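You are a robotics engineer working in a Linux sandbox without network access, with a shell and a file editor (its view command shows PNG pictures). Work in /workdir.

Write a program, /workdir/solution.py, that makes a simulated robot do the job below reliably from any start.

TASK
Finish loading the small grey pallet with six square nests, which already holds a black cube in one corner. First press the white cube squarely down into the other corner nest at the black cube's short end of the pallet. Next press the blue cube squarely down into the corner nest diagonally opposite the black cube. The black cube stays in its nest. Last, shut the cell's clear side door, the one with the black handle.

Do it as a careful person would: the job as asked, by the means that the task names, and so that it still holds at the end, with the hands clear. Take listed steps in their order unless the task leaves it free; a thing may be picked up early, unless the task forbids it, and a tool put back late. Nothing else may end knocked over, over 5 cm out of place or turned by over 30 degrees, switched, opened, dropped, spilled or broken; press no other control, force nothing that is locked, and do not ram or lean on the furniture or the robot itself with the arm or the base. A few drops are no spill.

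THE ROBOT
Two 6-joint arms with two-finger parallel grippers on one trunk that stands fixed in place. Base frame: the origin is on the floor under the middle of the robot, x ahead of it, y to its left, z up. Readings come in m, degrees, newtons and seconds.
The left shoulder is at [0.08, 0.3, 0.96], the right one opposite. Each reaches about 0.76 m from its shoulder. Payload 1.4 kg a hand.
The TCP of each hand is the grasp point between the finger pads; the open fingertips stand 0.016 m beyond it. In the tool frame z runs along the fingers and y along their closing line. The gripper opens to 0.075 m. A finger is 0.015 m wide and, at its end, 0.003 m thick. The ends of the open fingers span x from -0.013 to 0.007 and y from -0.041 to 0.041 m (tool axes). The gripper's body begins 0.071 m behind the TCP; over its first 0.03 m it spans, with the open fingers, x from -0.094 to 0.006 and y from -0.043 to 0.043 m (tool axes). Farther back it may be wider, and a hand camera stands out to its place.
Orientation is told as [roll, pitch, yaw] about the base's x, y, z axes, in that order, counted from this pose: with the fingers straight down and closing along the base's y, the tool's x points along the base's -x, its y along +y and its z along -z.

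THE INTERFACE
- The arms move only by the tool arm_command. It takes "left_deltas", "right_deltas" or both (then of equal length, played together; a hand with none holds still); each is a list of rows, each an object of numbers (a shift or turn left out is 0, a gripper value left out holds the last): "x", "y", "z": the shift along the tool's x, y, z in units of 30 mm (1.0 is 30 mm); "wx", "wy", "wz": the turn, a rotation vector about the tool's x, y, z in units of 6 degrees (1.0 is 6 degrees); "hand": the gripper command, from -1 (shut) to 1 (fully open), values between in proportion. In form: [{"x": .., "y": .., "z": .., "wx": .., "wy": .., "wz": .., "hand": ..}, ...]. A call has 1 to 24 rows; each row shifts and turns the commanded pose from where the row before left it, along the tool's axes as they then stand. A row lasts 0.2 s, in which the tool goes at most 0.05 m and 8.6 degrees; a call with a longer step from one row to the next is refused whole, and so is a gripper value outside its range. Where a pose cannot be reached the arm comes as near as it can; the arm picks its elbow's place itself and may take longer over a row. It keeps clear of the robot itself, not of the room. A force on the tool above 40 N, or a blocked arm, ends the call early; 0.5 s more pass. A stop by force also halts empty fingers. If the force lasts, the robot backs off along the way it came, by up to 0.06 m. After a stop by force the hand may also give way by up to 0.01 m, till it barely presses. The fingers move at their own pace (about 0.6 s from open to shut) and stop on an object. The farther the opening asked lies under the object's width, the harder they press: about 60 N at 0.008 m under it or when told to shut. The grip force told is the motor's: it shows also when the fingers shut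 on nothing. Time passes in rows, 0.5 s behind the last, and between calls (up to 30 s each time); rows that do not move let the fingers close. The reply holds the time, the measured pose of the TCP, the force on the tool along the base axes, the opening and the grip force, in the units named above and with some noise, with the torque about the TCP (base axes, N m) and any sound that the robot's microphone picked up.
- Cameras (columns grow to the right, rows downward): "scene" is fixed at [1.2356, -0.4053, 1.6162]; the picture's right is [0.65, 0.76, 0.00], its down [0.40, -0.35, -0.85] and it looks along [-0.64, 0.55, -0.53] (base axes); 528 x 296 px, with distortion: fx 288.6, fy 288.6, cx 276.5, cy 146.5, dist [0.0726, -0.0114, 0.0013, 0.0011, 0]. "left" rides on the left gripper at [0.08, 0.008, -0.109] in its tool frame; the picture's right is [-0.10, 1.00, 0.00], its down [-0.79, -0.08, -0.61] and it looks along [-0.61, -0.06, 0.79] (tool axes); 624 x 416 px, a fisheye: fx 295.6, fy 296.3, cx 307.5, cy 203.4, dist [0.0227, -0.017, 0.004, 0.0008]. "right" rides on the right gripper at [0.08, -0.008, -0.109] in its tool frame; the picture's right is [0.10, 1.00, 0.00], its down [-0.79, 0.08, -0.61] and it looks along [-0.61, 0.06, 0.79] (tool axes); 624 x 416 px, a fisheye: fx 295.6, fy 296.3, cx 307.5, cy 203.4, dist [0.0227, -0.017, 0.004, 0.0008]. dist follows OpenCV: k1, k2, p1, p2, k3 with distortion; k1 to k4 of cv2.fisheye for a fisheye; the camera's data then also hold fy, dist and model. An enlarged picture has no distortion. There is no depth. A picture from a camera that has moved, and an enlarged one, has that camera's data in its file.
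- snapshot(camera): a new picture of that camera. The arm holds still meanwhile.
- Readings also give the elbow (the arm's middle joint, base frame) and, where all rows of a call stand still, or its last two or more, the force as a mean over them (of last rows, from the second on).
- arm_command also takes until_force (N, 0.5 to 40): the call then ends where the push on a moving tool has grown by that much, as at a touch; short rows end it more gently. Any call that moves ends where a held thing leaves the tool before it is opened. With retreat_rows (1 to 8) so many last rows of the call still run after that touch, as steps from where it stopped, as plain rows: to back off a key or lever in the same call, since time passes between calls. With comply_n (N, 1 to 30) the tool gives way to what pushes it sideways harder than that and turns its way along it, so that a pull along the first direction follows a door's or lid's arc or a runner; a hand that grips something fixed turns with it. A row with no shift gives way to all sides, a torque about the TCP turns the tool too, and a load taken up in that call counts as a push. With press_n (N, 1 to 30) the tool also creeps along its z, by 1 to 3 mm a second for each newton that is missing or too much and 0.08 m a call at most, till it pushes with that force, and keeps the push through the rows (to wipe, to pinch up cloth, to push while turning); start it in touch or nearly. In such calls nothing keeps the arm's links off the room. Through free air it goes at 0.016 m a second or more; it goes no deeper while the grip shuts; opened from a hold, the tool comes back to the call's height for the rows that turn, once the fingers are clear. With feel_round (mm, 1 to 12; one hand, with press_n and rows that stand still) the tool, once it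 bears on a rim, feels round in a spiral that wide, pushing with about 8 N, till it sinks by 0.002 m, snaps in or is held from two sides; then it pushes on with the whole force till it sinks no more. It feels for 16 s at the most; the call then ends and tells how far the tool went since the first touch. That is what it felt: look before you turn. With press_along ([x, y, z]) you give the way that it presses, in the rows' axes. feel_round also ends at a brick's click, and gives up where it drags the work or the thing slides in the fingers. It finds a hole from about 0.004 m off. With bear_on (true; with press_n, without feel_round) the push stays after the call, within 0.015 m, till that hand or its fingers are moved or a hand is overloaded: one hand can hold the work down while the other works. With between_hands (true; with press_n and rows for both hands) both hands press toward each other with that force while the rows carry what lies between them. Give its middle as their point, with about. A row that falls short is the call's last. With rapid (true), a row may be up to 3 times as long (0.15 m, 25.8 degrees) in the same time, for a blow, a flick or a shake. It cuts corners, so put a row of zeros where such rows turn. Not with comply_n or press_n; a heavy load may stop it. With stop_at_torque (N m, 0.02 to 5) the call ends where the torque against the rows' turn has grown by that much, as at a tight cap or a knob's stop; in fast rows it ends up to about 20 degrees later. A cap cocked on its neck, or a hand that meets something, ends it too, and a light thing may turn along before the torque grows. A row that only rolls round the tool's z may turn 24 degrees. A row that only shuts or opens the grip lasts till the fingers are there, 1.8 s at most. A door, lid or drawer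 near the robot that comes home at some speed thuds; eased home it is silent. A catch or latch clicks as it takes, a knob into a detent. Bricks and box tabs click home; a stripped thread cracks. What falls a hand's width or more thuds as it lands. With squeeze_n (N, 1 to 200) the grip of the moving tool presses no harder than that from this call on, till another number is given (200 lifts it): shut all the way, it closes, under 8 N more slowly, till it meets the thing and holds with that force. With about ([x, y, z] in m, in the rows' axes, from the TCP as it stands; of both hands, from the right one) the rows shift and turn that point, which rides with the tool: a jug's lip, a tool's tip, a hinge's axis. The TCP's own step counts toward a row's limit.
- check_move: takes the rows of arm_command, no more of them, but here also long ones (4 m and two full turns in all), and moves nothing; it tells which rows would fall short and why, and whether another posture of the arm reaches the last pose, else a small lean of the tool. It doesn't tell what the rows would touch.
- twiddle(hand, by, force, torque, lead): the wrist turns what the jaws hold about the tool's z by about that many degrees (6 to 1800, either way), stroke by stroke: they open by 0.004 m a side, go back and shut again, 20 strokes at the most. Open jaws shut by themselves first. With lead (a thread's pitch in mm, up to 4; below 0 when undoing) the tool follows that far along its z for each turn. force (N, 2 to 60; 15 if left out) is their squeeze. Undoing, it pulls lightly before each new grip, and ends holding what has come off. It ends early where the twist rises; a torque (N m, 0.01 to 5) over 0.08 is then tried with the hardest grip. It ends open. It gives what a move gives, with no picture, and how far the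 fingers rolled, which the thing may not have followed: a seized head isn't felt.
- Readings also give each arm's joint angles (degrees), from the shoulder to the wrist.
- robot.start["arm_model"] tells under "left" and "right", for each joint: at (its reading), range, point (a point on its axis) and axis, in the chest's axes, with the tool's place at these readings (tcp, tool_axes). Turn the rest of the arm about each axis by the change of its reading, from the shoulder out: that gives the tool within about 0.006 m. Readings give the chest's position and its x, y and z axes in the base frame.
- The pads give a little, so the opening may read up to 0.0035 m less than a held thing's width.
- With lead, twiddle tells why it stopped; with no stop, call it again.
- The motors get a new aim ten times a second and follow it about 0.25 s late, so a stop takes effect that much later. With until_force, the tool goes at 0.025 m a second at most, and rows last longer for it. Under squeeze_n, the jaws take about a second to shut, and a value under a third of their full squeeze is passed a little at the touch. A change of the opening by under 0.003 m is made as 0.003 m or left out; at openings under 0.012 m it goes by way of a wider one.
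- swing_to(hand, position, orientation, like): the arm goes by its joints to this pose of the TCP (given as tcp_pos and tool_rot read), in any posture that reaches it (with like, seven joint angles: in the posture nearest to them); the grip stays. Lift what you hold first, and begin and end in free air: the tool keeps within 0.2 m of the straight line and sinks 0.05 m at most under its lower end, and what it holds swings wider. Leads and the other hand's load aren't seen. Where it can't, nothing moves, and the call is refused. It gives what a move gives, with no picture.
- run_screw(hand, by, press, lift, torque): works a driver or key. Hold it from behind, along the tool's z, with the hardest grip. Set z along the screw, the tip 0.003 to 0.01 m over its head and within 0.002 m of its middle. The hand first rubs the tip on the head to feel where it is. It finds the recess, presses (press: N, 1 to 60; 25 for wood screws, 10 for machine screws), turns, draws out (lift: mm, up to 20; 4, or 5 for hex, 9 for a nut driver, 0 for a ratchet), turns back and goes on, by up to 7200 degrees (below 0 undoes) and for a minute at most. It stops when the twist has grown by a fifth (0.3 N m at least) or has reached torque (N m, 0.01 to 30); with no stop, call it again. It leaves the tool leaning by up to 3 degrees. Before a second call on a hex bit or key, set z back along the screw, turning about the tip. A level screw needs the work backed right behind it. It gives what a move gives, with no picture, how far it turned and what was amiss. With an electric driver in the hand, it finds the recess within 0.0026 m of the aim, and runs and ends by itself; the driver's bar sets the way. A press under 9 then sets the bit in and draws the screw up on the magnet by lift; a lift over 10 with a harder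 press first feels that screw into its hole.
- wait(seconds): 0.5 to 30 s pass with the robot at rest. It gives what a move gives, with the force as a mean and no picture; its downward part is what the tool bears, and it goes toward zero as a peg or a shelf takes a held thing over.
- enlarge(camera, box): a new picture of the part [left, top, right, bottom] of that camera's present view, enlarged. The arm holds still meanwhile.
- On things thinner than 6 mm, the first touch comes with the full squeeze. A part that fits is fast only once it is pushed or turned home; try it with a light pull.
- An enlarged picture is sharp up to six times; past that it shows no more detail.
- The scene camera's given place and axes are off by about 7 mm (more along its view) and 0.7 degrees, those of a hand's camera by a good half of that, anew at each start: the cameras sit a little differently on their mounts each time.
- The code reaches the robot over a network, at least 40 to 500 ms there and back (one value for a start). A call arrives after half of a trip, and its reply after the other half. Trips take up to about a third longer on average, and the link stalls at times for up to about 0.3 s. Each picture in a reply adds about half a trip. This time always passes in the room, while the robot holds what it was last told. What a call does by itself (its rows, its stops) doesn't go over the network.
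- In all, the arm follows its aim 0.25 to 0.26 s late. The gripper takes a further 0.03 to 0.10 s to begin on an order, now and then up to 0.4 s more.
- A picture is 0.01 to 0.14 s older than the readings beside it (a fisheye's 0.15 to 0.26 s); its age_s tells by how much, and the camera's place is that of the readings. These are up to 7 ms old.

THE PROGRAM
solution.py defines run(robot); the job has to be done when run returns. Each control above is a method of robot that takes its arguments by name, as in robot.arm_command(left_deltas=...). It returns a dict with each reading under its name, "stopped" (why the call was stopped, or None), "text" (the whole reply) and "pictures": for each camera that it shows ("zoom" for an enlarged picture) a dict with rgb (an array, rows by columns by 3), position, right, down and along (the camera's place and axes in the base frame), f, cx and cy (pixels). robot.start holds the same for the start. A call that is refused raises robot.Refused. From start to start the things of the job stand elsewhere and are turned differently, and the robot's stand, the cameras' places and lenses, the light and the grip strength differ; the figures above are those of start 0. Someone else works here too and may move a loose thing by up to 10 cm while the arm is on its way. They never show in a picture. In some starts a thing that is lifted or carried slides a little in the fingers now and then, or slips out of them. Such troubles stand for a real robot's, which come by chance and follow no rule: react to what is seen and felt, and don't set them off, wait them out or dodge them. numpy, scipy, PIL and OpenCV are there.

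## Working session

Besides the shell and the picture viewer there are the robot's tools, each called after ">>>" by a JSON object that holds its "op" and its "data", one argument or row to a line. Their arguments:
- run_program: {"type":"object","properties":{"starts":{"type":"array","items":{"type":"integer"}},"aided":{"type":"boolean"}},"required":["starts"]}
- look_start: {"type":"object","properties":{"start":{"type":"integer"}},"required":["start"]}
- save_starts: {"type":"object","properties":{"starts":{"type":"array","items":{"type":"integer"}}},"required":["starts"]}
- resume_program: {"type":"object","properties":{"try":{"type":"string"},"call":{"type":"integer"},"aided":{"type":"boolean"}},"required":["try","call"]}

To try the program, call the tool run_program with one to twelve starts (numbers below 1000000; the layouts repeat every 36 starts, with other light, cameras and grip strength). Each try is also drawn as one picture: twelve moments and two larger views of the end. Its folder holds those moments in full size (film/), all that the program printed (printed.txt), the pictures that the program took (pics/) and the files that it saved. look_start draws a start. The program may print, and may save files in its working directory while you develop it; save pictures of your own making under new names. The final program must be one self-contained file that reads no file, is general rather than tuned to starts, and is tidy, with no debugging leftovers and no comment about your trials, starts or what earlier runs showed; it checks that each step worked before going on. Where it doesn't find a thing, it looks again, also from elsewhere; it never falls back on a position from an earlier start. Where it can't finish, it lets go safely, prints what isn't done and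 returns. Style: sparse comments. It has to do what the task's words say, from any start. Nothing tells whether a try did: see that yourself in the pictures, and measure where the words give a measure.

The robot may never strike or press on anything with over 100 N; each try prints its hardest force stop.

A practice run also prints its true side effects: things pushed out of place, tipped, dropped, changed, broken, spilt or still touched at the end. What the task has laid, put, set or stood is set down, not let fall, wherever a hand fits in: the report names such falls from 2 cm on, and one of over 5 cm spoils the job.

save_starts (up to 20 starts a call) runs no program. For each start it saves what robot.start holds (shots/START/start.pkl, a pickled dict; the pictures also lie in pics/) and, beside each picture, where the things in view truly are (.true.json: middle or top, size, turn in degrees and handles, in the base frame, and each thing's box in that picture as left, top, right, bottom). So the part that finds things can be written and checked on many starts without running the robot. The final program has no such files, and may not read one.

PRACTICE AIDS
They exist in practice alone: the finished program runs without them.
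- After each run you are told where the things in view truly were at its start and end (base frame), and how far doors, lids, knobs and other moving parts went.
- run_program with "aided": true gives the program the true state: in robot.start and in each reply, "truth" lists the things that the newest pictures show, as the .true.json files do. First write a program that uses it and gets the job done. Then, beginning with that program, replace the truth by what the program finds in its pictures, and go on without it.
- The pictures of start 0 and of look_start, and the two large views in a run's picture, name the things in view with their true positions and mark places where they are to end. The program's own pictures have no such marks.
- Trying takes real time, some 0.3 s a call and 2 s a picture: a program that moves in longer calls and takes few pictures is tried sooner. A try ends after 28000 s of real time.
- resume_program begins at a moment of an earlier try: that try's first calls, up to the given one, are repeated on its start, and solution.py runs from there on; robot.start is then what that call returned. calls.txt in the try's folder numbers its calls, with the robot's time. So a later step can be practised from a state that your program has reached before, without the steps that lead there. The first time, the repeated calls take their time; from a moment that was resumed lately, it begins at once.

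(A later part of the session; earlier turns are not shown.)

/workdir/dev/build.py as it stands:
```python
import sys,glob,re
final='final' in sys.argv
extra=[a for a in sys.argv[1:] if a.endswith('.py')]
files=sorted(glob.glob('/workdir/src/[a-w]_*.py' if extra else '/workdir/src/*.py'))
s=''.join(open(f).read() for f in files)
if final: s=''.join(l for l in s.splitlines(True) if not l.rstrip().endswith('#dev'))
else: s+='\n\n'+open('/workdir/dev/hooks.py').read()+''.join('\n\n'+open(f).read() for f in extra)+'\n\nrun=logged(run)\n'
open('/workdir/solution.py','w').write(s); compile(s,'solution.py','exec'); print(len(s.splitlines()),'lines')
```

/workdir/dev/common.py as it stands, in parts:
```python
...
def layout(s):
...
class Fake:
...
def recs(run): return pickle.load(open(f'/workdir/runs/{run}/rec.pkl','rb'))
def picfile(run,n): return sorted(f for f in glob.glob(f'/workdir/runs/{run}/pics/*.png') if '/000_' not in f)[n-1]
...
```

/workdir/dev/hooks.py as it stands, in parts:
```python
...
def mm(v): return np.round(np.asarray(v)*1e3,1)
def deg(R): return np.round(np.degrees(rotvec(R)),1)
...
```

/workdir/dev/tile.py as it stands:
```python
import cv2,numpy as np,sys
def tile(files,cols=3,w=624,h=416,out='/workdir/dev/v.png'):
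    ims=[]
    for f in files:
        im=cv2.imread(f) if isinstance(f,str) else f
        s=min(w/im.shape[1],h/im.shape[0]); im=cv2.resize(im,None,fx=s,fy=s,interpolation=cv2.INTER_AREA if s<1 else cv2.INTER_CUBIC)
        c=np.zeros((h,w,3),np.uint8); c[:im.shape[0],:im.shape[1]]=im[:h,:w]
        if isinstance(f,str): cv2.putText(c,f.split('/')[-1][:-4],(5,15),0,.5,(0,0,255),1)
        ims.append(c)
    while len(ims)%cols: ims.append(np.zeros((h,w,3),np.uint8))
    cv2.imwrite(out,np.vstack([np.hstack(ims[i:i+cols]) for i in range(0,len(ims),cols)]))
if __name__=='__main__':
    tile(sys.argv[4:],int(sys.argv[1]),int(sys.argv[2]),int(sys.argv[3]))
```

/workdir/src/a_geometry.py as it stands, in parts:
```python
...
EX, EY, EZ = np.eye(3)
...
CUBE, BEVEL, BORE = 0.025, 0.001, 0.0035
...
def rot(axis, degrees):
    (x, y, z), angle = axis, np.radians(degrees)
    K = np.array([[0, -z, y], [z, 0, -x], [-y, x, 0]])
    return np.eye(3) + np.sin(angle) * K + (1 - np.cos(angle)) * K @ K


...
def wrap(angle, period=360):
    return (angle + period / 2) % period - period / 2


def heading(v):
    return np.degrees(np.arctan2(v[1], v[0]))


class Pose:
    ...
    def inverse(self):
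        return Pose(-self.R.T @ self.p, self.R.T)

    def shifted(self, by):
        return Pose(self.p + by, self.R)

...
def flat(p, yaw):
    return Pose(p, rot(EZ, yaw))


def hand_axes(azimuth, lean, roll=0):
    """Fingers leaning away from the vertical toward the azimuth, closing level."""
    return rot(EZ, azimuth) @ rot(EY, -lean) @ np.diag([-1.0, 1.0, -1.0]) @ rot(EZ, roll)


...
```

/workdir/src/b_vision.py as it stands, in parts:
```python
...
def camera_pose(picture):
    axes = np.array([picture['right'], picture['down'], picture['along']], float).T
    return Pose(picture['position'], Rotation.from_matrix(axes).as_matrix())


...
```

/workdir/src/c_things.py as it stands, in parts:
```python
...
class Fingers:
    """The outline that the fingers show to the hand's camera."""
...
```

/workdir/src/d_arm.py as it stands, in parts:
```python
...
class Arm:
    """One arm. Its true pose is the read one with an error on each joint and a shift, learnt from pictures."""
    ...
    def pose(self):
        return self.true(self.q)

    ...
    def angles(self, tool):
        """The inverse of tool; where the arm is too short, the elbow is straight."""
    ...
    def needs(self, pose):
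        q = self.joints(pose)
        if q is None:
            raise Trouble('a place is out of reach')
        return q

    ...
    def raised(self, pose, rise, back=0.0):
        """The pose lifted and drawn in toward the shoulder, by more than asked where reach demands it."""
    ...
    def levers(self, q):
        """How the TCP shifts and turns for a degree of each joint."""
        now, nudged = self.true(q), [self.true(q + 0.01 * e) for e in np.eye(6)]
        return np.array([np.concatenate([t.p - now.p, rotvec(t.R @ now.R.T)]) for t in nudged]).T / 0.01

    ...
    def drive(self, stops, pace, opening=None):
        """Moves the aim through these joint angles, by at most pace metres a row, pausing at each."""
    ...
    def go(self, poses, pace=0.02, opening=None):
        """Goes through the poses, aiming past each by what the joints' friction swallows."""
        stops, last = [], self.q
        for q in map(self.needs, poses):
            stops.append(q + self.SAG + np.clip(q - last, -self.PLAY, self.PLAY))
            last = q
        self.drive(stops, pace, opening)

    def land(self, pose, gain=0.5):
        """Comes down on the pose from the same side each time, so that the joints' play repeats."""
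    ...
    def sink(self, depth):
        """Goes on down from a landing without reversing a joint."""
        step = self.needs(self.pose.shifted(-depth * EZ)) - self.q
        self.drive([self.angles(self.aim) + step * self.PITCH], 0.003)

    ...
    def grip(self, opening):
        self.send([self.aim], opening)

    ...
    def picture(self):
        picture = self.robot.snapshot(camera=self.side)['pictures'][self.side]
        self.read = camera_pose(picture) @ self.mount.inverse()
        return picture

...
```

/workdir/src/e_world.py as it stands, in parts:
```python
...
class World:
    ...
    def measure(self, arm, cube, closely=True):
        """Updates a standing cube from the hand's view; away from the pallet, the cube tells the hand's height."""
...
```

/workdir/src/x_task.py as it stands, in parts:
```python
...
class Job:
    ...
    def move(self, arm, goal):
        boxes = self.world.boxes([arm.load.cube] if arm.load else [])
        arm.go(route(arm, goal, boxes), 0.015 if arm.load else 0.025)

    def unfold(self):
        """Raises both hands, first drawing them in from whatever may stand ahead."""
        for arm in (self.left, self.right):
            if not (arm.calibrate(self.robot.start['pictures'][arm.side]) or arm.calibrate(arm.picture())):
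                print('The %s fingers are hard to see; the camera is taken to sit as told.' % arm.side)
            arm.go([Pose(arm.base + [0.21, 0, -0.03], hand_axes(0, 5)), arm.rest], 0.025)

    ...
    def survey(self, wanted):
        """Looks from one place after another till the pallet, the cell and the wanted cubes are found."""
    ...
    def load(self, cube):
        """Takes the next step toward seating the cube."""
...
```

```bash
cd /workdir; cat > dev/x6.py <<'E'
def run(robot):
    J=Job(robot); W=J.world; A=J.right; J.unfold(); J.survey(list(W.cubes.values())); C=W.cell.pose
    B=W.cubes['blue']
    for roll,lean in ((0,58),(90,64),(-90,64)):
        A.grip(0); az=heading(B.pose.p-A.base); R=hand_axes(az,lean,roll); out=rot(EZ,az)[:,0]
        corners=np.array([(x,y,Fingers.tip) for x in (Fingers.face,-.009) for y in (-.0028,.0028)]); h=corners@R[2]
        tip=corners[h<h.min()+.0005].mean(axis=0)
        def at(): return Pose(B.pose.p+CUBE/2*EZ+.004*out-R@tip,R)
        J.move(A,A.raised(at(),.04,.02)); W.measure(A,B,False); p0=B.pose
        for i in range(2):
            A.land(at().shifted(.008*EZ))
            try: W.measure(A,B,False)
            except Trouble: B.pose=p0; print('unseen')
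            print('hover',mm(A.pose.p-at().p),'e',A.q[2].round())
        P=at(); p0=B.pose
        A.sink(A.pose.p[2]-P.p[2]+.002); print('down',mm(A.pose.p-P.p),A.force)
        last=A.q
        for d in (.008,.016,.024):
            q=A.needs(P.shifted(-d*out)); lead=np.degrees(np.array(-5*EZ-2*out)@A.levers(q)[:3])/A.STIFFNESS
            A.drive([q+A.SAG+lead+np.clip(q-last,-A.PLAY,A.PLAY)],.003); last=q
            print('  ',mm(A.pose.p-P.p),A.force)
        A.picture()
        A.go([A.raised(A.pose,.02),A.raised(A.pose,.04,.02)],.008)
        B.pose=B.pose.shifted(-.02*out); W.measure(A,B,False); print('roll',roll,'cube',mm(B.pose.p-p0.p),round(B.pose.yaw-p0.yaw,1))
E
python3 dev/build.py src/x_task.py dev/x6.py; python3 - <<'E'
exec(open('/workdir/dev/common.py').read())
for s in range(36):
    L=layout(s); b=np.array([.06,-.3,.96]); c=L['cell'].inverse()
    print(s,'blue r %.0f az %.0f skew %.0f cell'%(np.linalg.norm((L['blue'].p-b)[:2])*1e3,heading(L['blue'].p-b),wrap(L['blue'].yaw-heading(L['blue'].p-b),90)),mm(c(L['blue'].p))[:2].round(),'| white r %.0f az %.0f skew %.0f'%(np.linalg.norm((L['white'].p-b)[:2])*1e3,heading(L['white'].p-b),wrap(L['white'].yaw-heading(L['white'].p-b),90)),mm(c(L['white'].p))[:2].round(),'pal',mm(c(L['pal'].p))[:2].round(), 'cell',mm(L['cell'].p)[:2].round())
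E
```

```text
1719 lines
0 blue r 629 az 7 skew -25 cell [ 286. -135.] | white r 623 az 33 skew 9 [ 27. -22.] pal [175. -60.] cell [578.  76.]
1 blue r 678 az -4 skew -44 cell [ 261. -137.] | white r 604 az 18 skew -26 [ 26. -45.] pal [ 149. -102.] cell [648. -66.]
2 blue r 668 az -15 skew 5 cell [ 330. -151.] | white r 490 az 10 skew 3 [ 33. -82.] pal [ 148. -102.] cell [ 578. -136.]
3 blue r 663 az 2 skew -19 cell [ 351. -146.] | white r 565 az 32 skew -44 [ 25. -81.] pal [175. -83.] cell [578.  76.]
4 blue r 638 az 3 skew 3 cell [ 330. -161.] | white r 564 az 29 skew -6 [ 55. -90.] pal [175. -75.] cell [578.  76.]
5 blue r 637 az 5 skew -10 cell [ 260. -144.] | white r 580 az 29 skew 40 [ 14. -76.] pal [ 138. -102.] cell [614.  40.]
6 blue r 647 az 2 skew 20 cell [ 344. -161.] | white r 525 az 32 skew 30 [  14. -120.] pal [ 140. -101.] cell [578.  76.]
7 blue r 681 az 3 skew -13 cell [ 355. -125.] | white r 575 az 33 skew -1 [ 22. -69.] pal [ 175. -110.] cell [578.  76.]
8 blue r 692 az 4 skew 9 cell [ 351. -158.] | white r 705 az 32 skew 30 [58.  5.] pal [ 158. -102.] cell [614. 110.]
9 blue r 690 az -1 skew -32 cell [ 346. -154.] | white r 630 az 26 skew -28 [ 59. -38.] pal [175. -65.] cell [614.  40.]
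10 blue r 664 az 1 skew -34 cell [ 357. -150.] | white r 632 az 30 skew 14 [ 62. -20.] pal [ 142. -102.] cell [578.  76.]
11 blue r 660 az 3 skew -38 cell [ 338. -138.] | white r 601 az 34 skew -40 [ 10. -40.] pal [175. -74.] cell [578.  76.]
12 blue r 673 az 3 skew 22 cell [ 350. -132.] | white r 590 az 32 skew 22 [ 34. -57.] pal [175. -70.] cell [578.  76.]
13 blue r 654 az 3 skew 5 cell [ 338. -146.] | white r 547 az 31 skew 12 [  35. -102.] pal [ 142. -102.] cell [578.  76.]
14 blue r 675 az 8 skew 40 cell [ 308. -145.] | white r 613 az 32 skew -12 [ 34. -84.] pal [ 134. -103.] cell [614. 110.]
15 blue r 614 az 7 skew -32 cell [ 281. -151.] | white r 538 az 31 skew -28 [  32. -110.] pal [ 136. -102.] cell [578.  76.]
16 blue r 663 az 19 skew -10 cell [ 296. -138.] | white r 711 az 44 skew 38 [ 15. -21.] pal [ 136. -102.] cell [578. 218.]
17 blue r 653 az -13 skew -37 cell [ 303. -134.] | white r 488 az 11 skew 16 [ 20. -76.] pal [175. -65.] cell [ 578. -136.]
18 blue r 638 az 5 skew -11 cell [ 310. -143.] | white r 542 az 31 skew 9 [  28. -105.] pal [175. -72.] cell [578.  76.]
19 blue r 683 az 9 skew -43 cell [ 255. -132.] | white r 666 az 31 skew -4 [ 11. -36.] pal [ 156. -102.] cell [648.  76.]
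20 blue r 645 az 4 skew 11 cell [ 321. -144.] | white r 591 az 31 skew 3 [ 41. -57.] pal [ 141. -102.] cell [578.  76.]
21 blue r 634 az 8 skew 16 cell [ 279. -124.] | white r 550 az 33 skew -28 [ 11. -93.] pal [ 148. -102.] cell [578.  76.]
22 blue r 688 az 9 skew -27 cell [ 358. -128.] | white r 625 az 40 skew 12 [  9. -59.] pal [175. -58.] cell [578. 146.]
23 blue r 665 az 9 skew 27 cell [ 337. -142.] | white r 599 az 38 skew 14 [ 28. -88.] pal [ 141. -102.] cell [578. 146.]
24 blue r 663 az 13 skew -25 cell [ 297. -117.] | white r 624 az 38 skew -26 [ 22. -62.] pal [175. -78.] cell [578. 146.]
25 blue r 706 az 2 skew 3 cell [ 327. -162.] | white r 613 az 28 skew 14 [ 30. -96.] pal [175. -73.] cell [648.  76.]
26 blue r 697 az -4 skew 6 cell [ 276. -125.] | white r 630 az 18 skew 44 [ 39. -23.] pal [175. -62.] cell [648. -66.]
27 blue r 670 az 1 skew 26 cell [ 316. -151.] | white r 604 az 28 skew -25 [ 29. -55.] pal [175. -58.] cell [614.  40.]
28 blue r 610 az 10 skew -40 cell [ 248. -131.] | white r 654 az 32 skew -24 [42.  7.] pal [ 136. -102.] cell [578.  76.]
29 blue r 674 az 3 skew -39 cell [ 304. -135.] | white r 600 az 28 skew 32 [ 20. -57.] pal [ 138. -102.] cell [614.  40.]
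30 blue r 628 az -11 skew -12 cell [ 268. -127.] | white r 521 az 14 skew -4 [ 19. -35.] pal [175. -63.] cell [ 578. -136.]
31 blue r 666 az 10 skew 30 cell [ 332. -136.] | white r 636 az 35 skew 12 [ 62. -55.] pal [175. -72.] cell [578. 146.]
32 blue r 640 az 2 skew 36 cell [ 333. -161.] | white r 518 az 31 skew -20 [  28. -129.] pal [ 175. -102.] cell [578.  76.]
33 blue r 677 az 4 skew -26 cell [ 342. -119.] | white r 585 az 34 skew -25 [ 10. -57.] pal [175. -63.] cell [578.  76.]
34 blue r 682 az 10 skew 3 cell [ 344. -125.] | white r 679 az 36 skew -5 [ 52. -11.] pal [ 136. -102.] cell [578. 146.]
35 blue r 617 az 7 skew 11 cell [ 278. -144.] | white r 611 az 33 skew -30 [ 24. -33.] pal [ 144. -102.] cell [578.  76.]
```

>>> {"op": "run_program", "data": {
  "starts": [7]
}}

```text
start 7: the program ran to its end; ended at 104 s after 49 calls; force stops 0; side effects: none; picture: runs/024_start7/film.png
truly, at the start (base frame, m): cube middle [0.544, 0.011, 0.892], turned 122.0 degrees; pallet front left nest top [0.579, -0.111, 0.885], turned -45.0 degrees; cube middle [0.74, -0.264, 0.892], turned 170.0 degrees; pallet front right nest top [0.639, -0.17, 0.885], turned -45.0 degrees; clear guard door middle [0.797, 0.41, 1.258], turned to 12.0 degrees (shut 0.0, open 95.0); cube pallet middle [0.624, -0.126, 0.886], turned -45.0 degrees; cube middle [0.609, -0.081, 0.897], turned -45.0 degrees; pen middle [0.569, -0.074, 0.615], turned -49.0 degrees; pen drawer middle [0.698, -0.177, 0.64], slid to 0.0 (shut 0.0, open 0.4); sticky notes middle [0.735, -0.24, 0.614], turned -40.0 degrees
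truly, at the end (base frame, m): cube middle [0.544, 0.011, 0.892], turned 122.0 degrees; pallet front left nest top [0.579, -0.111, 0.885], turned -45.0 degrees; cube middle [0.729, -0.264, 0.892], turned 170.0 degrees; pallet front right nest top [0.639, -0.17, 0.885], turned -45.0 degrees; clear guard door middle [0.797, 0.41, 1.258], turned to 12.0 degrees (shut 0.0, open 95.0); cube pallet middle [0.624, -0.126, 0.886], turned -45.0 degrees; cube middle [0.609, -0.081, 0.897], turned -45.0 degrees; wavy front clamp lever middle [0.795, -0.031, 0.894], turned to -0.0 degrees (shut 0.0, open 90.0); wavy contour stand middle [0.794, 0.011, 1.019], turned -90.0 degrees; pen drawer middle [0.698, -0.177, 0.64], slid to 0.0 (shut 0.0, open 0.4); wavy rear clamp lever middle [0.795, 0.04, 0.894], turned to -0.0 degrees (shut 0.0, open 90.0); drawing frame middle [1.008, -0.089, 0.883], turned -45.0 degrees; white drawing panel middle [1.012, -0.095, 0.884], turned -45.0 degrees; spiral front clamp lever middle [0.831, 0.075, 0.894], turned to -0.0 degrees (shut 0.0, open 90.0); pen middle [0.949, -0.017, 0.894], turned 152.0 degrees; spiral contour stand middle [0.829, 0.117, 1.029], turned -90.0 degrees
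truly, parts that move: clear guard door turns from 0 (shut) to 95 (open) degrees: 12 at the start, 12 to 12 on the way, 12 at the end; pen drawer slides from 0 (shut) to 400 (open) mm: 0 at the start, 0 to 0 on the way, 0 at the end; wavy front clamp lever turns from 0 (shut) to 90 (open) degrees: -0 at the start, -0 to -0 on the way, -0 at the end; wavy rear clamp lever turns from 0 (shut) to 90 (open) degrees: -0 at the start, -0 to -0 on the way, -0 at the end; spiral front clamp lever turns from 0 (shut) to 90 (open) degrees: -0 at the start, -0 to -0 on the way, -0 at the end
hover [-0.3 -1.8  1.3] e 39.0
hover [-0.2  0.5  8.9] e 37.0
down [0.4 0.8 1.3] [ 7.7 -0.6  0.3]
   [-3.9 -0.9 -0.7] [3.8 0.  2.5]
   [-12.2  -0.8  -0.4] [6.8 0.5 3.6]
   [-20.7  -1.3  -0.8] [5.5 0.8 3.8]
roll 0 cube [ 0.6 -2.2  0. ] 0.4
hover [-1.  -2.9  8.3] e 71.0
hover [-1.1  0.3  7.7] e 71.0
down [ 0.7 -0.1  2.2] [-1.  -1.6  2.5]
   [-5.  -1.6  0.9] [ 4.5 -0.5  0.7]
   [-12.6  -1.9   0.8] [ 5.8 -0.4  0.8]
   [-20.3  -2.5   0.9] [5.9 0.6 1.4]
roll 90 cube [-11.9  -0.4   0. ] -1.2
hover [-1.9 -3.   8.7] e 75.0
hover [ 0.1 -1.4  8.4] e 73.0
down [ 0.9 -1.7  1.7] [-0.5 -0.2  1.7]
   [-4.8 -1.9  0.6] [5.8 0.9 1.3]
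   [-12.9  -2.2   0.3] [6.8 0.6 1.8]
   [-21.3  -2.9   0.4] [4.7 1.  2.1]
roll -90 cube [-8.5 -2.6  0. ] 2.0
```

```bash
cd /workdir; python3 dev/s.py 022; grep -n "plan blue" -A60 runs/022_start1/notes.txt | grep -v "snapshot\|colour" | cut -c1-200 | head -60
```

```text
022_start1 locks 43 [0.07, 0.12, 0.19, 0.38] 
  white[right,3.5,53,7,12,50] 2/13 1/2 2/-1 e71.0 w24.0 | b b 6.2/27 b 1.6/9 b 0.7/14 b 2.1/7 b 1.9/14 b 3.0/13 b 2.2/11 b 0.7/10 b 1.2/7 b 1.9/11 b 0.8/14 b 1.1/3 DRAW follow(0.89,2.3,-0.5,-0.3,2.048) b 1.5/3 e80.0 S[1.4,-0.9,0.2]
  blue[right,0.5,57,3,35,55,right,1.8,57,3,35,55] follow(0.32,-0.6,-0.7,-0.3,0.043)
  !!a place is out of reach 
  blue[right,1.0,57,7,35,55]
  blue[right,0.3,57,3,35,55,right,1.7,57,3,35,55]
  !!the blue cube is not where it was  follow(0.20,2.,-5.1,0.1,1.441)
  blue[right,0.4,57,3,35,55,right,1.9,57,3,35,55] follow(0.24,-0.3,-1.3,1.1,1.313)
  !!the blue cube is not where it was 
  !!the right arm was stopped: stopped in row 15 (right hand): the arm was blocked; th 
  blue[right,0.4,57,3,35,55,right,1.9,57,3,35,55] follow(0.47,1.4,-2.2,2.2,0.199)
  blue[None]
  !!there is no way to take the blue cube 
  blue[right,-0.2,57,-1,35,55,right,1.2,57,-1,35,55]
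  blue[None,right,0.3,57,-5,35,55] follow(0.14,5.8,3.7,0.4,3.300)
  !!the blue cube is not where it was 
  blue[right,-0.2,57,-1,35,55,right,1.1,57,-1,35,55] follow(0.31,-5.6,-3.1,-0.1,-2.19) follow(0.06,2.2,0.3,0.3,0.186)
  !!the blue cube is not where it was 
  blue[right,0.4,57,3,35,55,right,1.7,57,3,35,55] follow(0.24,4.1,0.3,0.1,3.404)
  !!the blue cube is not where it was 
022_start22 locks 18 [0.73, 0.84, 0.86, 0.86] 
  white[right,3.8,51,7,0,46] 2/14 2/2 e66.0 w23.9 | b b 1.6/27 b 2.7/9 b 0.5/12 b 0.6/3 e61.0 S[-0.4,-1.3,0.3]
  blue[right,1.8,57,7,12,50] 4/11 1/16 2/3 2/-1 e42.0 w23.9 | b b 5.3/24 b 0.9/15 b 0.4/11 b 0.8/4 e54.0 S[-0.4,-0.8,0.6] door(0.76,12.05)<click> push-0.5/7.4 door(0.76,0.368)
022_start25 locks 24 [0.66, 0.73, 0.74, 0.75] 
  white[right,3.3,55,7,0,46] 2/16 1/1 e80.0 w24.1 | b b 3.1/25 b 5.0/9 b 0.7/7 b 1.3/0 DRAW follow(0.93,2.6,-1.9,-0.2,1.807) b 1.4/4 e68.0 S[0.6,-0.7,0.2]
  blue[right,1.7,57,-1,0,46] 7/12 3/17 1/19 1/2 e40.0 w24.1 | b b 3.6/24 b 0.3/15 b 0.6/3 e62.0 S[-0.2,-0.6,-0.1] door(0.90,12.04)<click> push-0.5/6.2 door(0.76,0.573)
022_start28 locks 8 [0.87, 0.9, 0.94, 0.95] calibrate left 0.5875 [-2.3 -1.8 4.5]calibrate left 0.5375 [-2.3 -1.8 4.5]
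  white[None]
  !!there is no way to take the white cube 
  white[None]
  !!there is no way to take the white cube 
  white[None]
  !!there is no way to take the white cube 
  white[None]
  !!there is no way to take the white cube 
  white[None]
  !!there is no way to take the white cube 
  white[None,right,0.6,51,-5,-35,45]
  white[None]
  !!there is no way to take the white cube 
  white[None]
  !!there is no way to take the white cube 
  white[None]
  !!there is no way to take the white cube 
022_start8 locks 8 [0.9, 0.91, 0.92, 0.92] 
  white[right,0.6,57,-1,-12,50,right,2.2,57,-1,-12,50]
  white[None,right,1.9,57,-5,-12,50]
  white[None]
  !!there is no way to take the white cube 
  white[right,0.1,57,-1,-24,53,right,1.8,57,-1,-24,53]
  white[None,right,1.2,57,-5,-24,43]
  !!the white cube is not where it was 
  white[right,-0.2,57,-1,-24,43,right,1.5,57,-5,-24,53] 3/16 3/18
  white[None,right,1.1,57,-5,-24,43]
  !!the white cube is not where it was 
  white[None,right,1.5,57,-5,-24,53] 8/32 8/12
  white[None]
  !!there is no way to take the white cube 
  white[right,-0.3,57,-1,-24,43,right,1.5,57,-5,-24,53]
  white[None,right,1.1,57,-5,-24,43]
  !!the white cube is not where it was 
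  white[None,right,1.5,57,-5,-24,53]
  !!the hand does not get to the white cube 
  white[right,-0.8,57,-1,-24,38,right,1.5,57,-5,-24,53]
  white[None,right,1.0,57,-5,-24,43]
  !!the white cube is not where it was 
  white[None,right,1.3,57,-5,-24,53] 6/14 7/26 8/25 7/27 6/25 7/22 7/22 6/20 6/18 7/20 7/20 6/21 7/24 6/21
  !!the hand does not get to the white cube 
022_start9 locks 20 [0.36, 0.37, 0.71, 0.79] 
  white[right,3.5,57,7,0,46] 2/16 follow(0.37,1.5,-1.5,-0.,0.338) 2/-2 e64.0 w24.0 | follow(0.34,0.2,-1.4,-0.4,0.294) b b 2.0/27 b 0.7/11 b 0.5/2 DRAW follow(0.77,3.2,0.3,0.8,1.640) b 1.0/3 e80.0 S[0.3,-1.1,0.3]
  blue[right,1.4,57,7,24,53] 5/14 1/19 2/8 2/-1 e40.0 w31.1 |
  !!the blue cube sits askew in the fingers 
  blue[right,3.2,55,7,12,50] 5/19 3/17 2/17 2/2 e56.0 w24.0 | b b 2.9/24 b 1.1/12 b 0.5/11 b 0.5/2 e59.0 S[-0.5,-1.2,0.3] door(0.74,11.40)<click> push-1.5/7.4 door(0.84,-0.03)
167:== plan blue [('right', 0.5, 57, 3, 35, 55), ('right', 1.8, 57, 3, 35, 55)]
168-route 14.6 (0.048, 0, 0)
170-  lock 0.96 d [-1.8  3.6 -1.3] [0.2 0.  0.5] spread 4.0 0.6
171-  fit blue 0.90 [ 0.7 -4.1 -0.4] [0.  0.  1.1]
172-take miss [-31.9  14.9  40.6] room 3.4 [-0.3  0.7 -0.7] trim [-0.1  -0.04 -0.16  0.17  0.05 -0.16] e 49.0
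174-  lock 0.38 d [-1.5 -0.8  3.2] [0.2 0.1 0. ] spread 2.7 0.4
175-follow pallet 0.32 [-0.6 -0.7 -0.3] 0.0439
176-search pallet [0.15 0.21 0.27 0.14 0.19 0.17 0.14 0.21] [ 647.7 -267.7  879.8] 33.2653
177-  fit blue 0.85 [ 4.3  3.7 -5.6] [0.  0.1 0.9]
178-  [74] enlarge right
179-  fit blue 0.10 [ 0.6  0.1 -0.1] [ 0.  -0.  -0.2]
180-take miss [-5.1 -2.9 36.3] room 3.4 [-0.2 -1.  -0.6] trim [-0.11  0.9  -0.9   0.73 -0.12 -0.01] e 27.0
181-TROUBLE a place is out of reach
182-route 32.6 (0.048, 0, 0)
184-  lock 0.95 d [ 4.3 -3.4 -1.2] [-0.1  0.  -0.4] spread 4.8 0.7
185-cell [0.99 0.26 0.73 0.53 0.13] [641.5 -58.8 880. ] -44.6639
186-  fit white 0.77 [-0.  -0.1  0. ] [ 0.  0. -0.]
187-  fit blue 0.00 [0. 0. 0.] [0. 0. 0.]
188-  fit blue 0.00 [0. 0. 0.] [0. 0. 0.]
189-  fit blue 0.90 [ 1.1 -0.3 -0.6] [ 0.  -0.   2.2]
191-  fit blue 0.46 [-0.  -0.5  1.5] [-1.6 -2.1  1.9]
192-  fit blue 0.50 [-0.  -0.2  1.6] [-1.5 -2.4  1.3]
194-  fit blue 0.54 [-0.2 -0.5  0.9] [-1.4 -1.7  1.3]
196-  fit blue 0.00 [0. 0. 0.] [0. 0. 0.]
197-  fit blue 0.55 [ 0.1 -1.1  0.7] [-1.4 -2.   0.9]
199-  fit black 0.85 [-0.1  0.2  0. ] [ 0.   0.  -0.1]
200:== plan blue [('right', 1.0, 57, 7, 35, 55), None]
201-route 29.7 (0.048, 0, 0)
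203-  lock 0.96 d [-2.3  4.3 -4. ] [ 0.1 -0.1  0.5] spread 4.8 0.6
204-  fit blue 0.90 [ 0.7 -0.2 -0.5] [ 0.  -0.   0.8]
205:== plan blue [('right', 0.3, 57, 3, 35, 55), ('right', 1.7, 57, 3, 35, 55)]
206-route 31.6 (0.048, 0, 0)
208-  lock 0.96 d [-0.1  0.1 -0.2] [0. 0. 0.] spread 2.3 0.4
209-  fit blue 0.87 [ 0.3  0.2 -0.6] [0.1 0.  0.4]
210-take miss [-29.    9.3  42.2] room 3.4 [ 0.1  0.4 -0.4] trim [-0.11  0.9  -0.9   0.73 -0.12 -0.01] e 47.0
212-  fit blue 0.09 [ 0.8  4.1 -0.4] [-0.  -0.   0.4]
213-  fit blue 0.41 [ 0.4  0.3 -1.2] [ 0.4  1.2 -0.4]
214-  fit blue 0.25 [-0.9  0.3  0.9] [-0.1 -1.4 -0.1]
215-  fit blue 0.38 [ 0.7 -1.8 -0.2] [-0.3  0.5 -0.8]
216-  fit blue 0.13 [-0.3 -0.2 -0.7] [ 3.   2.  -1.6]
217-  fit blue 0.12 [ 0.3  1.3 -0. ] [-0.  -0.   0.2]
218-  fit blue 0.12 [-0.9 -0.4 -0.3] [ 0.  -0.  -0.2]
219-  fit blue 0.42 [-0.   0.3  0.3] [-1.5 -0.8 -0.1]
220-  fit blue 0.11 [0.6 0.4 0.4] [ 0.   0.  -0.7]
221-TROUBLE the blue cube is not where it was
222-route 32.3 (0.048, 0, 0)
224-  lock 0.38 d [ -3.8  -1.8 -16.1] [0.1 1.4 0. ] spread 4.4 0.6
225-follow pallet 0.20 [ 2.  -5.1  0.1] 1.4414
226-search pallet [0.17 0.17 0.18 0.18 0.15 0.16 0.17 0.18] [ 753.5 -299.5  880. ] 120.5008
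228-  [89] enlarge scene
229-search pallet [0.16 0.12 0.12 0.19 0.15 0.08 0.18 0.17] [630.5 -39.  879.6] 45.3436
230-  [90] enlarge scene
231-search pallet [0.19 0.12 0.14 0.16 0.11 0.15 0.14 0.1 ] [909.1 115.7 880. ] 37.1188
232-  [91] enlarge scene
233-search pallet [0.15 0.13 0.12 0.12 0.14 0.12 0.18 0.17] [631.8 -38.3 879.9] 39.2023
234-  [92] enlarge scene
235-search pallet [0.14 0.11 0.12 0.11 0.15 0.12 0.14 0.1 ] [ 550.8 -203.   880.4] 95.0045
236-  [93] enlarge scene
237-search pallet [0.19 0.26 0.18 0.17 0.16 0.14 0.16 0.16] [ 861.6 -129.7  880.3] 89.1405
238-route 104.2 (0.048, 0, 0)
```

```bash
cd /workdir; cat dev/lg.py; python3 - <<'E'
import pickle,numpy as np
s=pickle.load(open('/workdir/shots/1/start.pkl','rb'))
print(s['arm_model']['right'])
E
```

```text
import sys,pickle,numpy as np
np.set_printoptions(precision=1,suppress=True,linewidth=220)
L=pickle.load(open('/workdir/runs/%s/log.pkl'%sys.argv[1],'rb')); a,b=float(sys.argv[2]),float(sys.argv[3])
for s,aim,q,r,o in L:
    if a<=r['time_s']<=b: print('%.1f'%r['time_s'],s[0],'q',q,'q-aim',q-aim,'p',np.array(r[s+'_tcp_pos'])*1e3,'F',np.array(r[s+'_wrist_force']),'w %.1f'%(r[s+'_gripper_width']*1e3),r['stopped'] or '')
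{'at': [0.33, 26.87, 0.0, 93.38, 60.47, 90.39, -0.26], 'range': [[-148.0, 173.0], [-88.0, 118.0], [0.0, 0.0], [2.0, 175.0], [-88.0, 88.0], [2.0, 178.0], [-118.0, 118.0]], 'point': [[0.06, -0.3, -0.0409], [0.08, -0.2999, 0.0], [0.08, -0.2999, 0.0], [0.1993, -0.2992, 0.2355], [0.4412, -0.2978, 0.1639], [0.4798, -0.2976, 0.0894], [0.4398, -0.2981, 0.0546]], 'axis': [[0.0, 0.0, 1.0], [-0.0057, 1.0, 0.0], [0.0, 0.0, 0.0], [-0.0057, 1.0, 0.0], [-0.0057, 1.0, 0.0], [-0.9999, -0.0057, 0.0126], [-0.0125, -0.0069, -0.9999]], 'slides': [False, False, False, False, False, False, False], 'tcp': [0.3942, -0.2994, -0.0758], 'tool_axes': [[-0.9999, -0.0102, 0.0126], [-0.0103, 0.9999, -0.0068], [-0.0125, -0.0069, -0.9999]]}
```

```bash
cd /workdir; python3 - <<'E'
import sys,pickle,numpy as np
np.set_printoptions(precision=1,suppress=True,linewidth=220)
L=pickle.load(open('/workdir/runs/022_start1/log.pkl','rb'))
n=0
for s,aim,q,r,o in L:
    if s=='right' and (aim[2]<52):
        j=np.array(r['right_joint angles'])[[0,1,3,4,5,6]]-[0,0,0,0,90,0]
        print('%.1f'%r['time_s'],'aim',aim,'q-aim',q-aim,'j-q',j-q,'F',np.array(r[s+'_wrist_force']),r['stopped'] or ''); n+=1
        if n>22: break
E
cat dev/kin.py | head -50; cat dev/t16.py | head -40
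```

```text
103.0 aim [ -1.2  55.7  48.   24.6 -10.7  13. ] q-aim [ 0.3 -0.7  0.5  0.3 -0.  -0.5] j-q [-0.   0.  -0.1  0.  21.5 -0. ] F [-8.2 -0.5 -0.6] 
106.8 aim [-2.4 69.6 24.7 32.4 -8.4 11.5] q-aim [-0.1 -1.2  1.2 -0.6 -0.2 -0.3] j-q [-0.1  0.1 -0.4  0.2 17.1 -0. ] F [ 7.6 -0.9  1.3] 
110.9 aim [ 3.8 32.9 49.2 70.1  5.3 -3. ] q-aim [-0.   1.1  0.9 -0.5 -0.4  0.6] j-q [ 0.   0.   0.1 -0.1 -9.8 -0. ] F [-3.4 -0.7 -4.5] 
111.9 aim [ 3.8 32.9 49.2 70.1  5.3 -3. ] q-aim [-0.   1.   0.6 -0.6 -0.4  0.5] j-q [ 0.  -0.1  0.1  0.  -9.7  0. ] F [-3.3 -0.4 -3.8] 
114.5 aim [ 3.8 32.9 49.2 70.1  5.3 -3. ] q-aim [-0.1  0.9  0.8 -0.7 -0.2  0.6] j-q [ -0.    0.1  -0.1   0.  -10.2  -0. ] F [-0.8 -0.6 -1.9] 
117.5 aim [ -1.7  56.8  46.5  24.4 -10.2  12.4] q-aim [ 0.5 -1.1  0.4  0.4 -0.2 -0.1] j-q [-0.1  0.  -0.   0.  20.7 -0. ] F [-2.   0.5  0.7] 
119.5 aim [-2.1 55.8 46.1 25.5 -9.  11.5] q-aim [ 0.5  0.   0.4  0.1 -0.5  0.5] j-q [ 0.  -0.1  0.2 -0.2 18.8  0. ] F [-1.7  0.1 -1.8] 
123.2 aim [-2.4 70.3 24.2 32.9 -8.3 11.4] q-aim [-0.1 -0.9 -1.1 -0.7 -0.3  0. ] j-q [-0.   0.1 -0.2  0.1 17.2 -0. ] F [1.1 0.  1.5] 
126.8 aim [ 3.8 32.8 48.2 71.2  5.2 -2.9] q-aim [ 0.1  0.2  2.6 -1.1 -0.6  0.7] j-q [ 0.  -0.1  0.2 -0.1 -9.1 -0. ] F [-2.7 -1.5 -3.6] 
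127.9 aim [ 3.8 32.8 48.2 71.2  5.2 -2.9] q-aim [ 0.1  0.1  2.8 -1.2 -0.2  0.4] j-q [-0.1 -0.1  0.2 -0.1 -9.9 -0.1] F [-3.   0.3 -4.5] 
133.2 aim [  0.1  30.7  43.6  72.8  18.8 -18.5] q-aim [ 0.6  0.5  0.5 -0.3 -0.4  0.8] j-q [ -0.   -0.    0.2  -0.1 -36.8  -0. ] F [-0.3  0.6 -1.8] 
136.1 aim [  0.1  30.7  43.6  72.8  18.8 -18.5] q-aim [ 0.6  0.5  0.1 -0.  -0.4  0.4] j-q [  0.   -0.1   0.1  -0.  -36.9   0. ] F [-1.5  0.3 -1.4] 
139.4 aim [ -1.5  56.   48.3  24.5 -11.3  13.2] q-aim [ 0.2 -1.1  0.7 -0.1  0.3 -0.3] j-q [ 0.   0.1 -0.2  0.1 22.   0.1] F [-3.3  0.3  0.1] 
143.9 aim [-2.4 71.8 26.1 32.8 -8.5 11.4] q-aim [-0.1  0.8 -2.3  0.7 -0.2 -0.2] j-q [-0.1 -0.1  0.3 -0.2 17.6 -0. ] F [5.  0.3 0.7] 
146.8 aim [-2.4 69.6 23.5 35.6 -9.  11.1] q-aim [-0.   3.5 -6.1  2.9  0.   0. ] j-q [-0.  -0.3  0.6 -0.4 17.8 -0. ] F [ 3.7 -1.1 -0.9] 
150.9 aim [ 3.9 32.4 48.9 70.9  5.1 -2.8] q-aim [-0.1  1.   2.8 -0.9 -0.5  0.5] j-q [-0.  -0.1  0.2 -0.2 -9.4  0. ] F [-7.8 -0.3 -6. ] stopped in row 15 (right hand): the arm was blocked; the commanded pose is now the measured one
153.0 aim [ 3.6 33.2 48.1 70.9  4.9 -2.8] q-aim [ 0.1  0.7 -0.3  0.1 -0.2  0.4] j-q [-0.1 -0.1  0.3 -0.2 -9.6 -0.1] F [-1.6 -0.2 -1.4] 
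154.0 aim [ 3.6 33.2 48.1 70.9  4.9 -2.8] q-aim [ 0.1  0.5  0.  -0.3 -0.2  0.2] j-q [ 0.  -0.2  0.3 -0.2 -9.6 -0. ] F [4.6 0.2 2.3] 
156.9 aim [ 3.6 33.2 48.1 70.9  4.9 -2.8] q-aim [ 0.1  0.5 -0.3  0.4 -0.2  0.3] j-q [ 0.   0.1 -0.1  0.1 -9.4 -0.1] F [-1.1 -0.5 -1.7] 
159.9 aim [ -1.6  56.   48.2  24.3 -10.8  12.7] q-aim [ 0.3 -0.4 -0.5  0.8  0.1 -0.3] j-q [-0.  -0.1  0.1 -0.1 21.3 -0.1] F [-5.3  0.7 -0.4] 
164.4 aim [-2.4 70.3 25.9 32.1 -8.5 11.5] q-aim [-0.2 -0.8 -0.1 -0.5 -0.1 -0.2] j-q [-0.  -0.   0.1 -0.1 17.1  0. ] F [-0.7 -0.5  0.7] 
167.9 aim [-2.5 67.1 24.3 34.3 -8.7 11.3] q-aim [-0.2 -1.4  1.7 -1.1  0.2  0. ] j-q [ 0.  -0.1  0.3 -0.2 17.1  0. ] F [-13.2   1.2  -2.3] 
171.1 aim [ 3.9 32.4 48.6 71.2  5.2 -2.8] q-aim [-0.4  1.3 -1.1  1.2 -0.1  0. ] j-q [  0.    0.    0.    0.1 -10.1  -0.1] F [-5.6 -0.7 -4.9] 
import numpy as np, pickle, json
from scipy.spatial.transform import Rotation as Rot
def unit(v): v=np.asarray(v,float); return v/np.linalg.norm(v)
def rot(axis,deg): return Rot.from_rotvec(unit(axis)*np.radians(deg)).as_matrix()
def fk(m,q,chest=np.array([0,0,.96])):
    R=np.eye(3); t=np.zeros(3); pts=[]
    for i in range(7):
        pts.append(R@np.array(m['point'][i])+t+chest)
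        a=np.array(m['axis'][i])
        if np.linalg.norm(a)<.5: continue
        Ri=rot(a,q[i]-m['at'][i]); p=np.array(m['point'][i])
        t=R@(p-Ri@p)+t; R=R@Ri
    return R@np.array(m['tcp'])+t+chest, R@np.array(m['tool_axes']).T, pts
if __name__=='__main__':
    np.set_printoptions(precision=4,suppress=True)
    for s in (0,1,22):
      d=pickle.load(open(f'shots/{s}/start.pkl','rb'))
      for h in ('left','right'):
        m=d['arm_model'][h]
        p,R,pts=fk(m,[0,0,0,90,0,90,0]); print(h,m['at'],p,'\n',R,'\n',np.array(pts)[[0,1,3,4,5,6]])
exec(open('/workdir/dev/t14.py').read().split("if __name__")[0])
for s in (28,8):
  W,arms=world(s); C=W.cubes['white']; bx=W.boxes([C])
  for A in arms:
    res=[]
    for az in range(-10,100,4):
      best=None
      for lean in (30,36,41,45,48,51,53,55,57,59):
        for past in (.007,.003,0,-.004):
          for spare in (.011,.006):
            for hz in (0,.004):
              sk=wrap(az-C.pose.yaw,90); w=(CUBE-.002)*(abs(np.cos(np.radians(sk)))+abs(np.sin(np.radians(sk))))+.002
              tips=hand_axes(0,lean)@[.0065,0,.0158]; P=Pose(C.pose.p+rot(EZ,az)@[past-.0158*np.sin(np.radians(lean)),0,-.002-tips[2]+hz],hand_axes(az,lean))
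              q=A.joints(P.shifted(.012*EZ))
              if q is None or A.joints(P) is None: continue
              c=clearances(A,A.joints(P),w+spare,bx)
              if best is None or c.min()+past*.3>best[0]: best=(c.min()+past*.3,'az %d sk %d lean %d past %.0f spare %.0f hz %.0f reach %.1f'%(az,sk,lean,past*1e3,spare*1e3,hz*1e3,A.spare_reach(q)*1e3),mm(c[[0,1,2,8]]))
      if best and best[0]>-.003: print(s,A.side,*best[1:])
```

```bash
cd /workdir; cat > dev/t19.py <<'E'
exec(open('/workdir/dev/common.py').read())
np.set_printoptions(precision=1,suppress=True,linewidth=220)
for run in sys.argv[1:]:
    s=int(run.split('start')[1]); L=layout(s); A=Arm(Fake(s),'right'); print(run); n=0
    for r in recs(run):
        if r['f']!='lock' or not r['r'] or r['hand'][3]!='right': continue
        pal=Pose(*r['after']['pallet']); pal=flat(pal.p,L['pal'].yaw+wrap(pal.yaw-L['pal'].yaw,180))
        if n==0: pal0=pal; print('  pallet est-true',mm(pal.p-L['pal'].p),round(pal.yaw-L['pal'].yaw,1)); T=L['pal']@pal.inverse()
        H=T@Pose(*r['vp'])@Pose(*r['hand'][:2]); pic=json.load(open(picfile(run,r['n'])[:-4]+'.json'))
        read=camera_pose(pic)@A.mount.inverse(); q=A.angles(read); n+=1
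        if n%3==1 and n<24: print('  q',q,'dq',A.angles(H)-q,'dp',mm(H.p-read.p),'dR',deg(H.R@read.R.T))
E
python3 dev/t19.py 022_start1 022_start8 022_start28 022_start25 022_start9 022_start22
```

```text
022_start1
  pallet est-true [-4.9 10.1  0. ] 0.2
  q [ 5.1 25.1 60.9 62.8  4.7 -7.8] dq [ 0.4 -5.5  6.7 -5.5 -0.  -5.4] dp [-4.2 -1.  12.1] dR [-2.6 -5.   5. ]
  q [ 20.2  46.5  70.1  15.9 -12.9  15.8] dq [ 0.9 -4.9  7.9 -7.  -0.5 -5.5] dp [-8.2  1.3 14.2] dR [-3.1 -4.2  4. ]
  q [ -1.1  48.6  57.9  35.6  34.7 -26.4] dq [-0.2 -6.3 10.1 -8.   0.3 -6.1] dp [-4.2 -4.9 12. ] dR [-3.2 -7.6  3.8]
  q [ -0.4  49.4  61.6  29.9  34.6 -25.8] dq [-0.1 -5.9  9.5 -7.9  0.1 -6. ] dp [-3.7 -4.3 12.4] dR [-3.2 -7.6  3.6]
  q [ -0.7  50.1  58.9  33.1  35.  -26.7] dq [-0.2 -6.1 10.  -8.2  0.1 -5.9] dp [-3.6 -4.8 12. ] dR [-3.1 -7.6  3.6]
  q [ -0.6  50.3  58.8  33.1  35.1 -26.7] dq [-0.2 -6.2 10.  -8.2  0.1 -6. ] dp [-3.5 -5.  12.2] dR [-3.1 -7.7  3.6]
  q [  2.7  40.3  79.7  15.1  22.7 -12.9] dq [-0.  -4.9  7.3 -6.7 -0.1 -5.8] dp [-4.4 -4.5 14. ] dR [-3.7 -6.7  3.6]
  q [ 3.8 33.8 50.1 69.4  4.8 -2.4] dq [-0.2 -6.5  8.6 -6.2  0.3 -6. ] dp [-5.1 -5.4 11.6] dR [-2.3 -4.8  5.2]
022_start8
  pallet est-true [-0.  -5.3  0. ] 0.7
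  q [19.6 25.1 61.  62.4  4.6 -7.4] dq [-0.6  1.9 -2.9  3.8  0.7 -1.8] dp [-2.9 -5.8 -3.5] dR [-1.2  2.4  1.3]
  q [20.9 24.  61.  60.1  3.  -4.7] dq [-0.5  1.5 -1.9  3.1  0.9 -1.9] dp [-3.3 -4.1 -5.8] dR [-1.1  2.3  1.6]
  q [21.1 24.  61.9 59.6  2.9 -4.4] dq [-0.6  1.7 -2.4  3.5  1.1 -2. ] dp [-3.2 -4.4 -5.1] dR [-1.1  2.5  1.7]
022_start28
  pallet est-true [19.3  3.   0. ] 0.0
  q [19.9 25.  61.3 62.2  4.4 -7.4] dq [ 0.4 -4.3  5.  -3.6 -0.5  2.9] dp [-7.2  1.2  9.7] dR [ 2.  -2.1 -2.4]
  q [ 19.6  23.9  63.6  63.9   5.  -10.1] dq [ 0.5 -3.9  4.3 -3.2 -0.4  3. ] dp [-6.8  2.9  9.4] dR [ 1.9 -2.1 -2.3]
  q [19.6 23.1 63.9 64.1  4.6 -9.8] dq [ 0.5 -3.9  4.3 -3.3 -0.4  2.9] dp [-6.6  3.1  9.2] dR [ 1.9 -2.2 -2.2]
022_start25
  pallet est-true [10.7 -0.   0. ] -0.2
  q [15.6 24.9 61.3 61.8  4.6 -7.8] dq [-0.5  1.9 -2.9  4.  -0.7  3.3] dp [-4.4 -4.6 -3.6] dR [ 0.2  3.3 -3.6]
  q [ 25.6  41.5  79.5   1.9  13.8 -12.6] dq [-0.7  1.2 -1.8  4.  -0.3  3.3] dp [ -2.6  -7.4 -11.6] dR [ 0.5  4.9 -2.7]
  q [ 13.9  55.   51.   20.3  25.7 -22.5] dq [-0.5  2.8 -4.8  5.4 -0.5  3.4] dp [ -2.3  -5.6 -11.6] dR [ 0.9  5.3 -2.8]
  q [ 17.8  47.   67.5   8.3  11.7 -11.4] dq [-0.5  1.9 -2.9  4.3 -0.6  3.6] dp [ -2.   -5.1 -12. ] dR [ 1.3  4.6 -2.9]
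  q [ 1.4 64.3 35.6 20.6  3.1 -5.6] dq [-0.3  4.2 -7.2  6.1 -0.2  3.7] dp [ -2.4  -1.1 -14.6] dR [ 2.9  3.3 -2.4]
  q [ 2.2 63.7 40.2 15.3  1.6 -4.8] dq [-0.4  3.3 -5.6  5.5 -0.1  3.5] dp [ -2.9  -2.5 -14. ] dR [ 2.8  3.4 -2.3]
  q [  8.7  50.8  60.1  10.5  20.6 -17.3] dq [-0.7  2.4 -4.   5.2  0.1  3.3] dp [ -2.2  -6.2 -12.1] dR [ 1.9  5.  -2.4]
  q [ 16.3  20.4  67.   57.6   5.  -10.5] dq [-1.   1.3 -2.1  3.9 -0.3  3.1] dp [-5.7 -8.3 -4.5] dR [ 0.5  3.7 -3.8]
022_start9
  pallet est-true [-17.3  20.6   0. ] -0.2
  q [16.6 25.2 60.6 62.9  4.5 -7.7] dq [-1.1 -1.2  0.8  0.6  1.8  0.9] dp [-5.2 -4.9  4.5] dR [ 1.8  0.7 -1. ]
  q [ 11.8  45.3  66.7  16.4  26.6 -21.2] dq [-0.8 -1.2  1.9 -0.5  1.3  1.5] dp [-5.  -5.5  0.8] dR [ 1.6  1.3 -0.6]
  q [ 15.9  41.7  80.    2.4  12.1 -10.6] dq [-0.8 -1.   1.6 -0.4  1.2  1.6] dp [-4.  -5.2  0.1] dR [ 1.8  1.  -0.7]
  q [ 13.7  30.1  52.6  65.4   6.2 -12.7] dq [-0.5 -1.6  1.7 -0.1  0.7  1.9] dp [-6.  -2.5  3.6] dR [ 1.5  0.5 -1.7]
  q [  7.2  51.9  57.8  18.2  20.6 -17.9] dq [-0.7 -1.1  1.8 -0.3  1.1  1.8] dp [-4.9 -4.1  0.9] dR [ 1.8  1.2 -0.9]
  q [ 13.9  29.7  53.5  64.9   5.8 -12.4] dq [-0.5 -1.8  1.9 -0.2  0.8  1.9] dp [-6.8 -2.4  3.7] dR [ 1.6  0.5 -1.8]
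022_start22
  pallet est-true [ -3.1 -10.9   0. ] -0.2
  q [23.6 25.  61.  62.5  4.4 -7.6] dq [-1.   0.6 -1.1  2.6  1.6  0.6] dp [-4.8 -5.1 -1.8] dR [ 0.7  2.6 -0.7]
  q [38.7 47.5 66.  14.2  9.5 -9.9] dq [-1.6 -0.   0.5  1.9  2.4  0.4] dp [ -0.5 -13.1  -8.1] dR [-0.1  3.1  0. ]
  q [ 25.8  48.9  60.4  19.2  13.8 -13.5] dq [-1.6  0.6 -0.8  2.6  2.5  0.2] dp [ -1.4 -11.7  -6.9] dR [0.5 3.  0.2]
  q [ 26.   42.9  64.1  21.1  13.4 -13.5] dq [-1.3  0.2  0.2  2.   2.4  0.3] dp [-4.  -9.5 -8.2] dR [0.6 3.1 0.3]
  q [ 17.7  55.4  52.5  15.5  21.1 -17. ] dq [-1.6  0.8 -1.2  3.1  2.7  0.2] dp [ -3.1 -11.7  -8. ] dR [0.8 3.2 0.6]
  q [26.1 27.7 55.1 62.4  2.1 -6.9] dq [-1.5 -0.1  0.1  2.2  2.4  0.3] dp [-5.7 -8.6 -3.2] dR [ 1.   2.9 -0.4]
```

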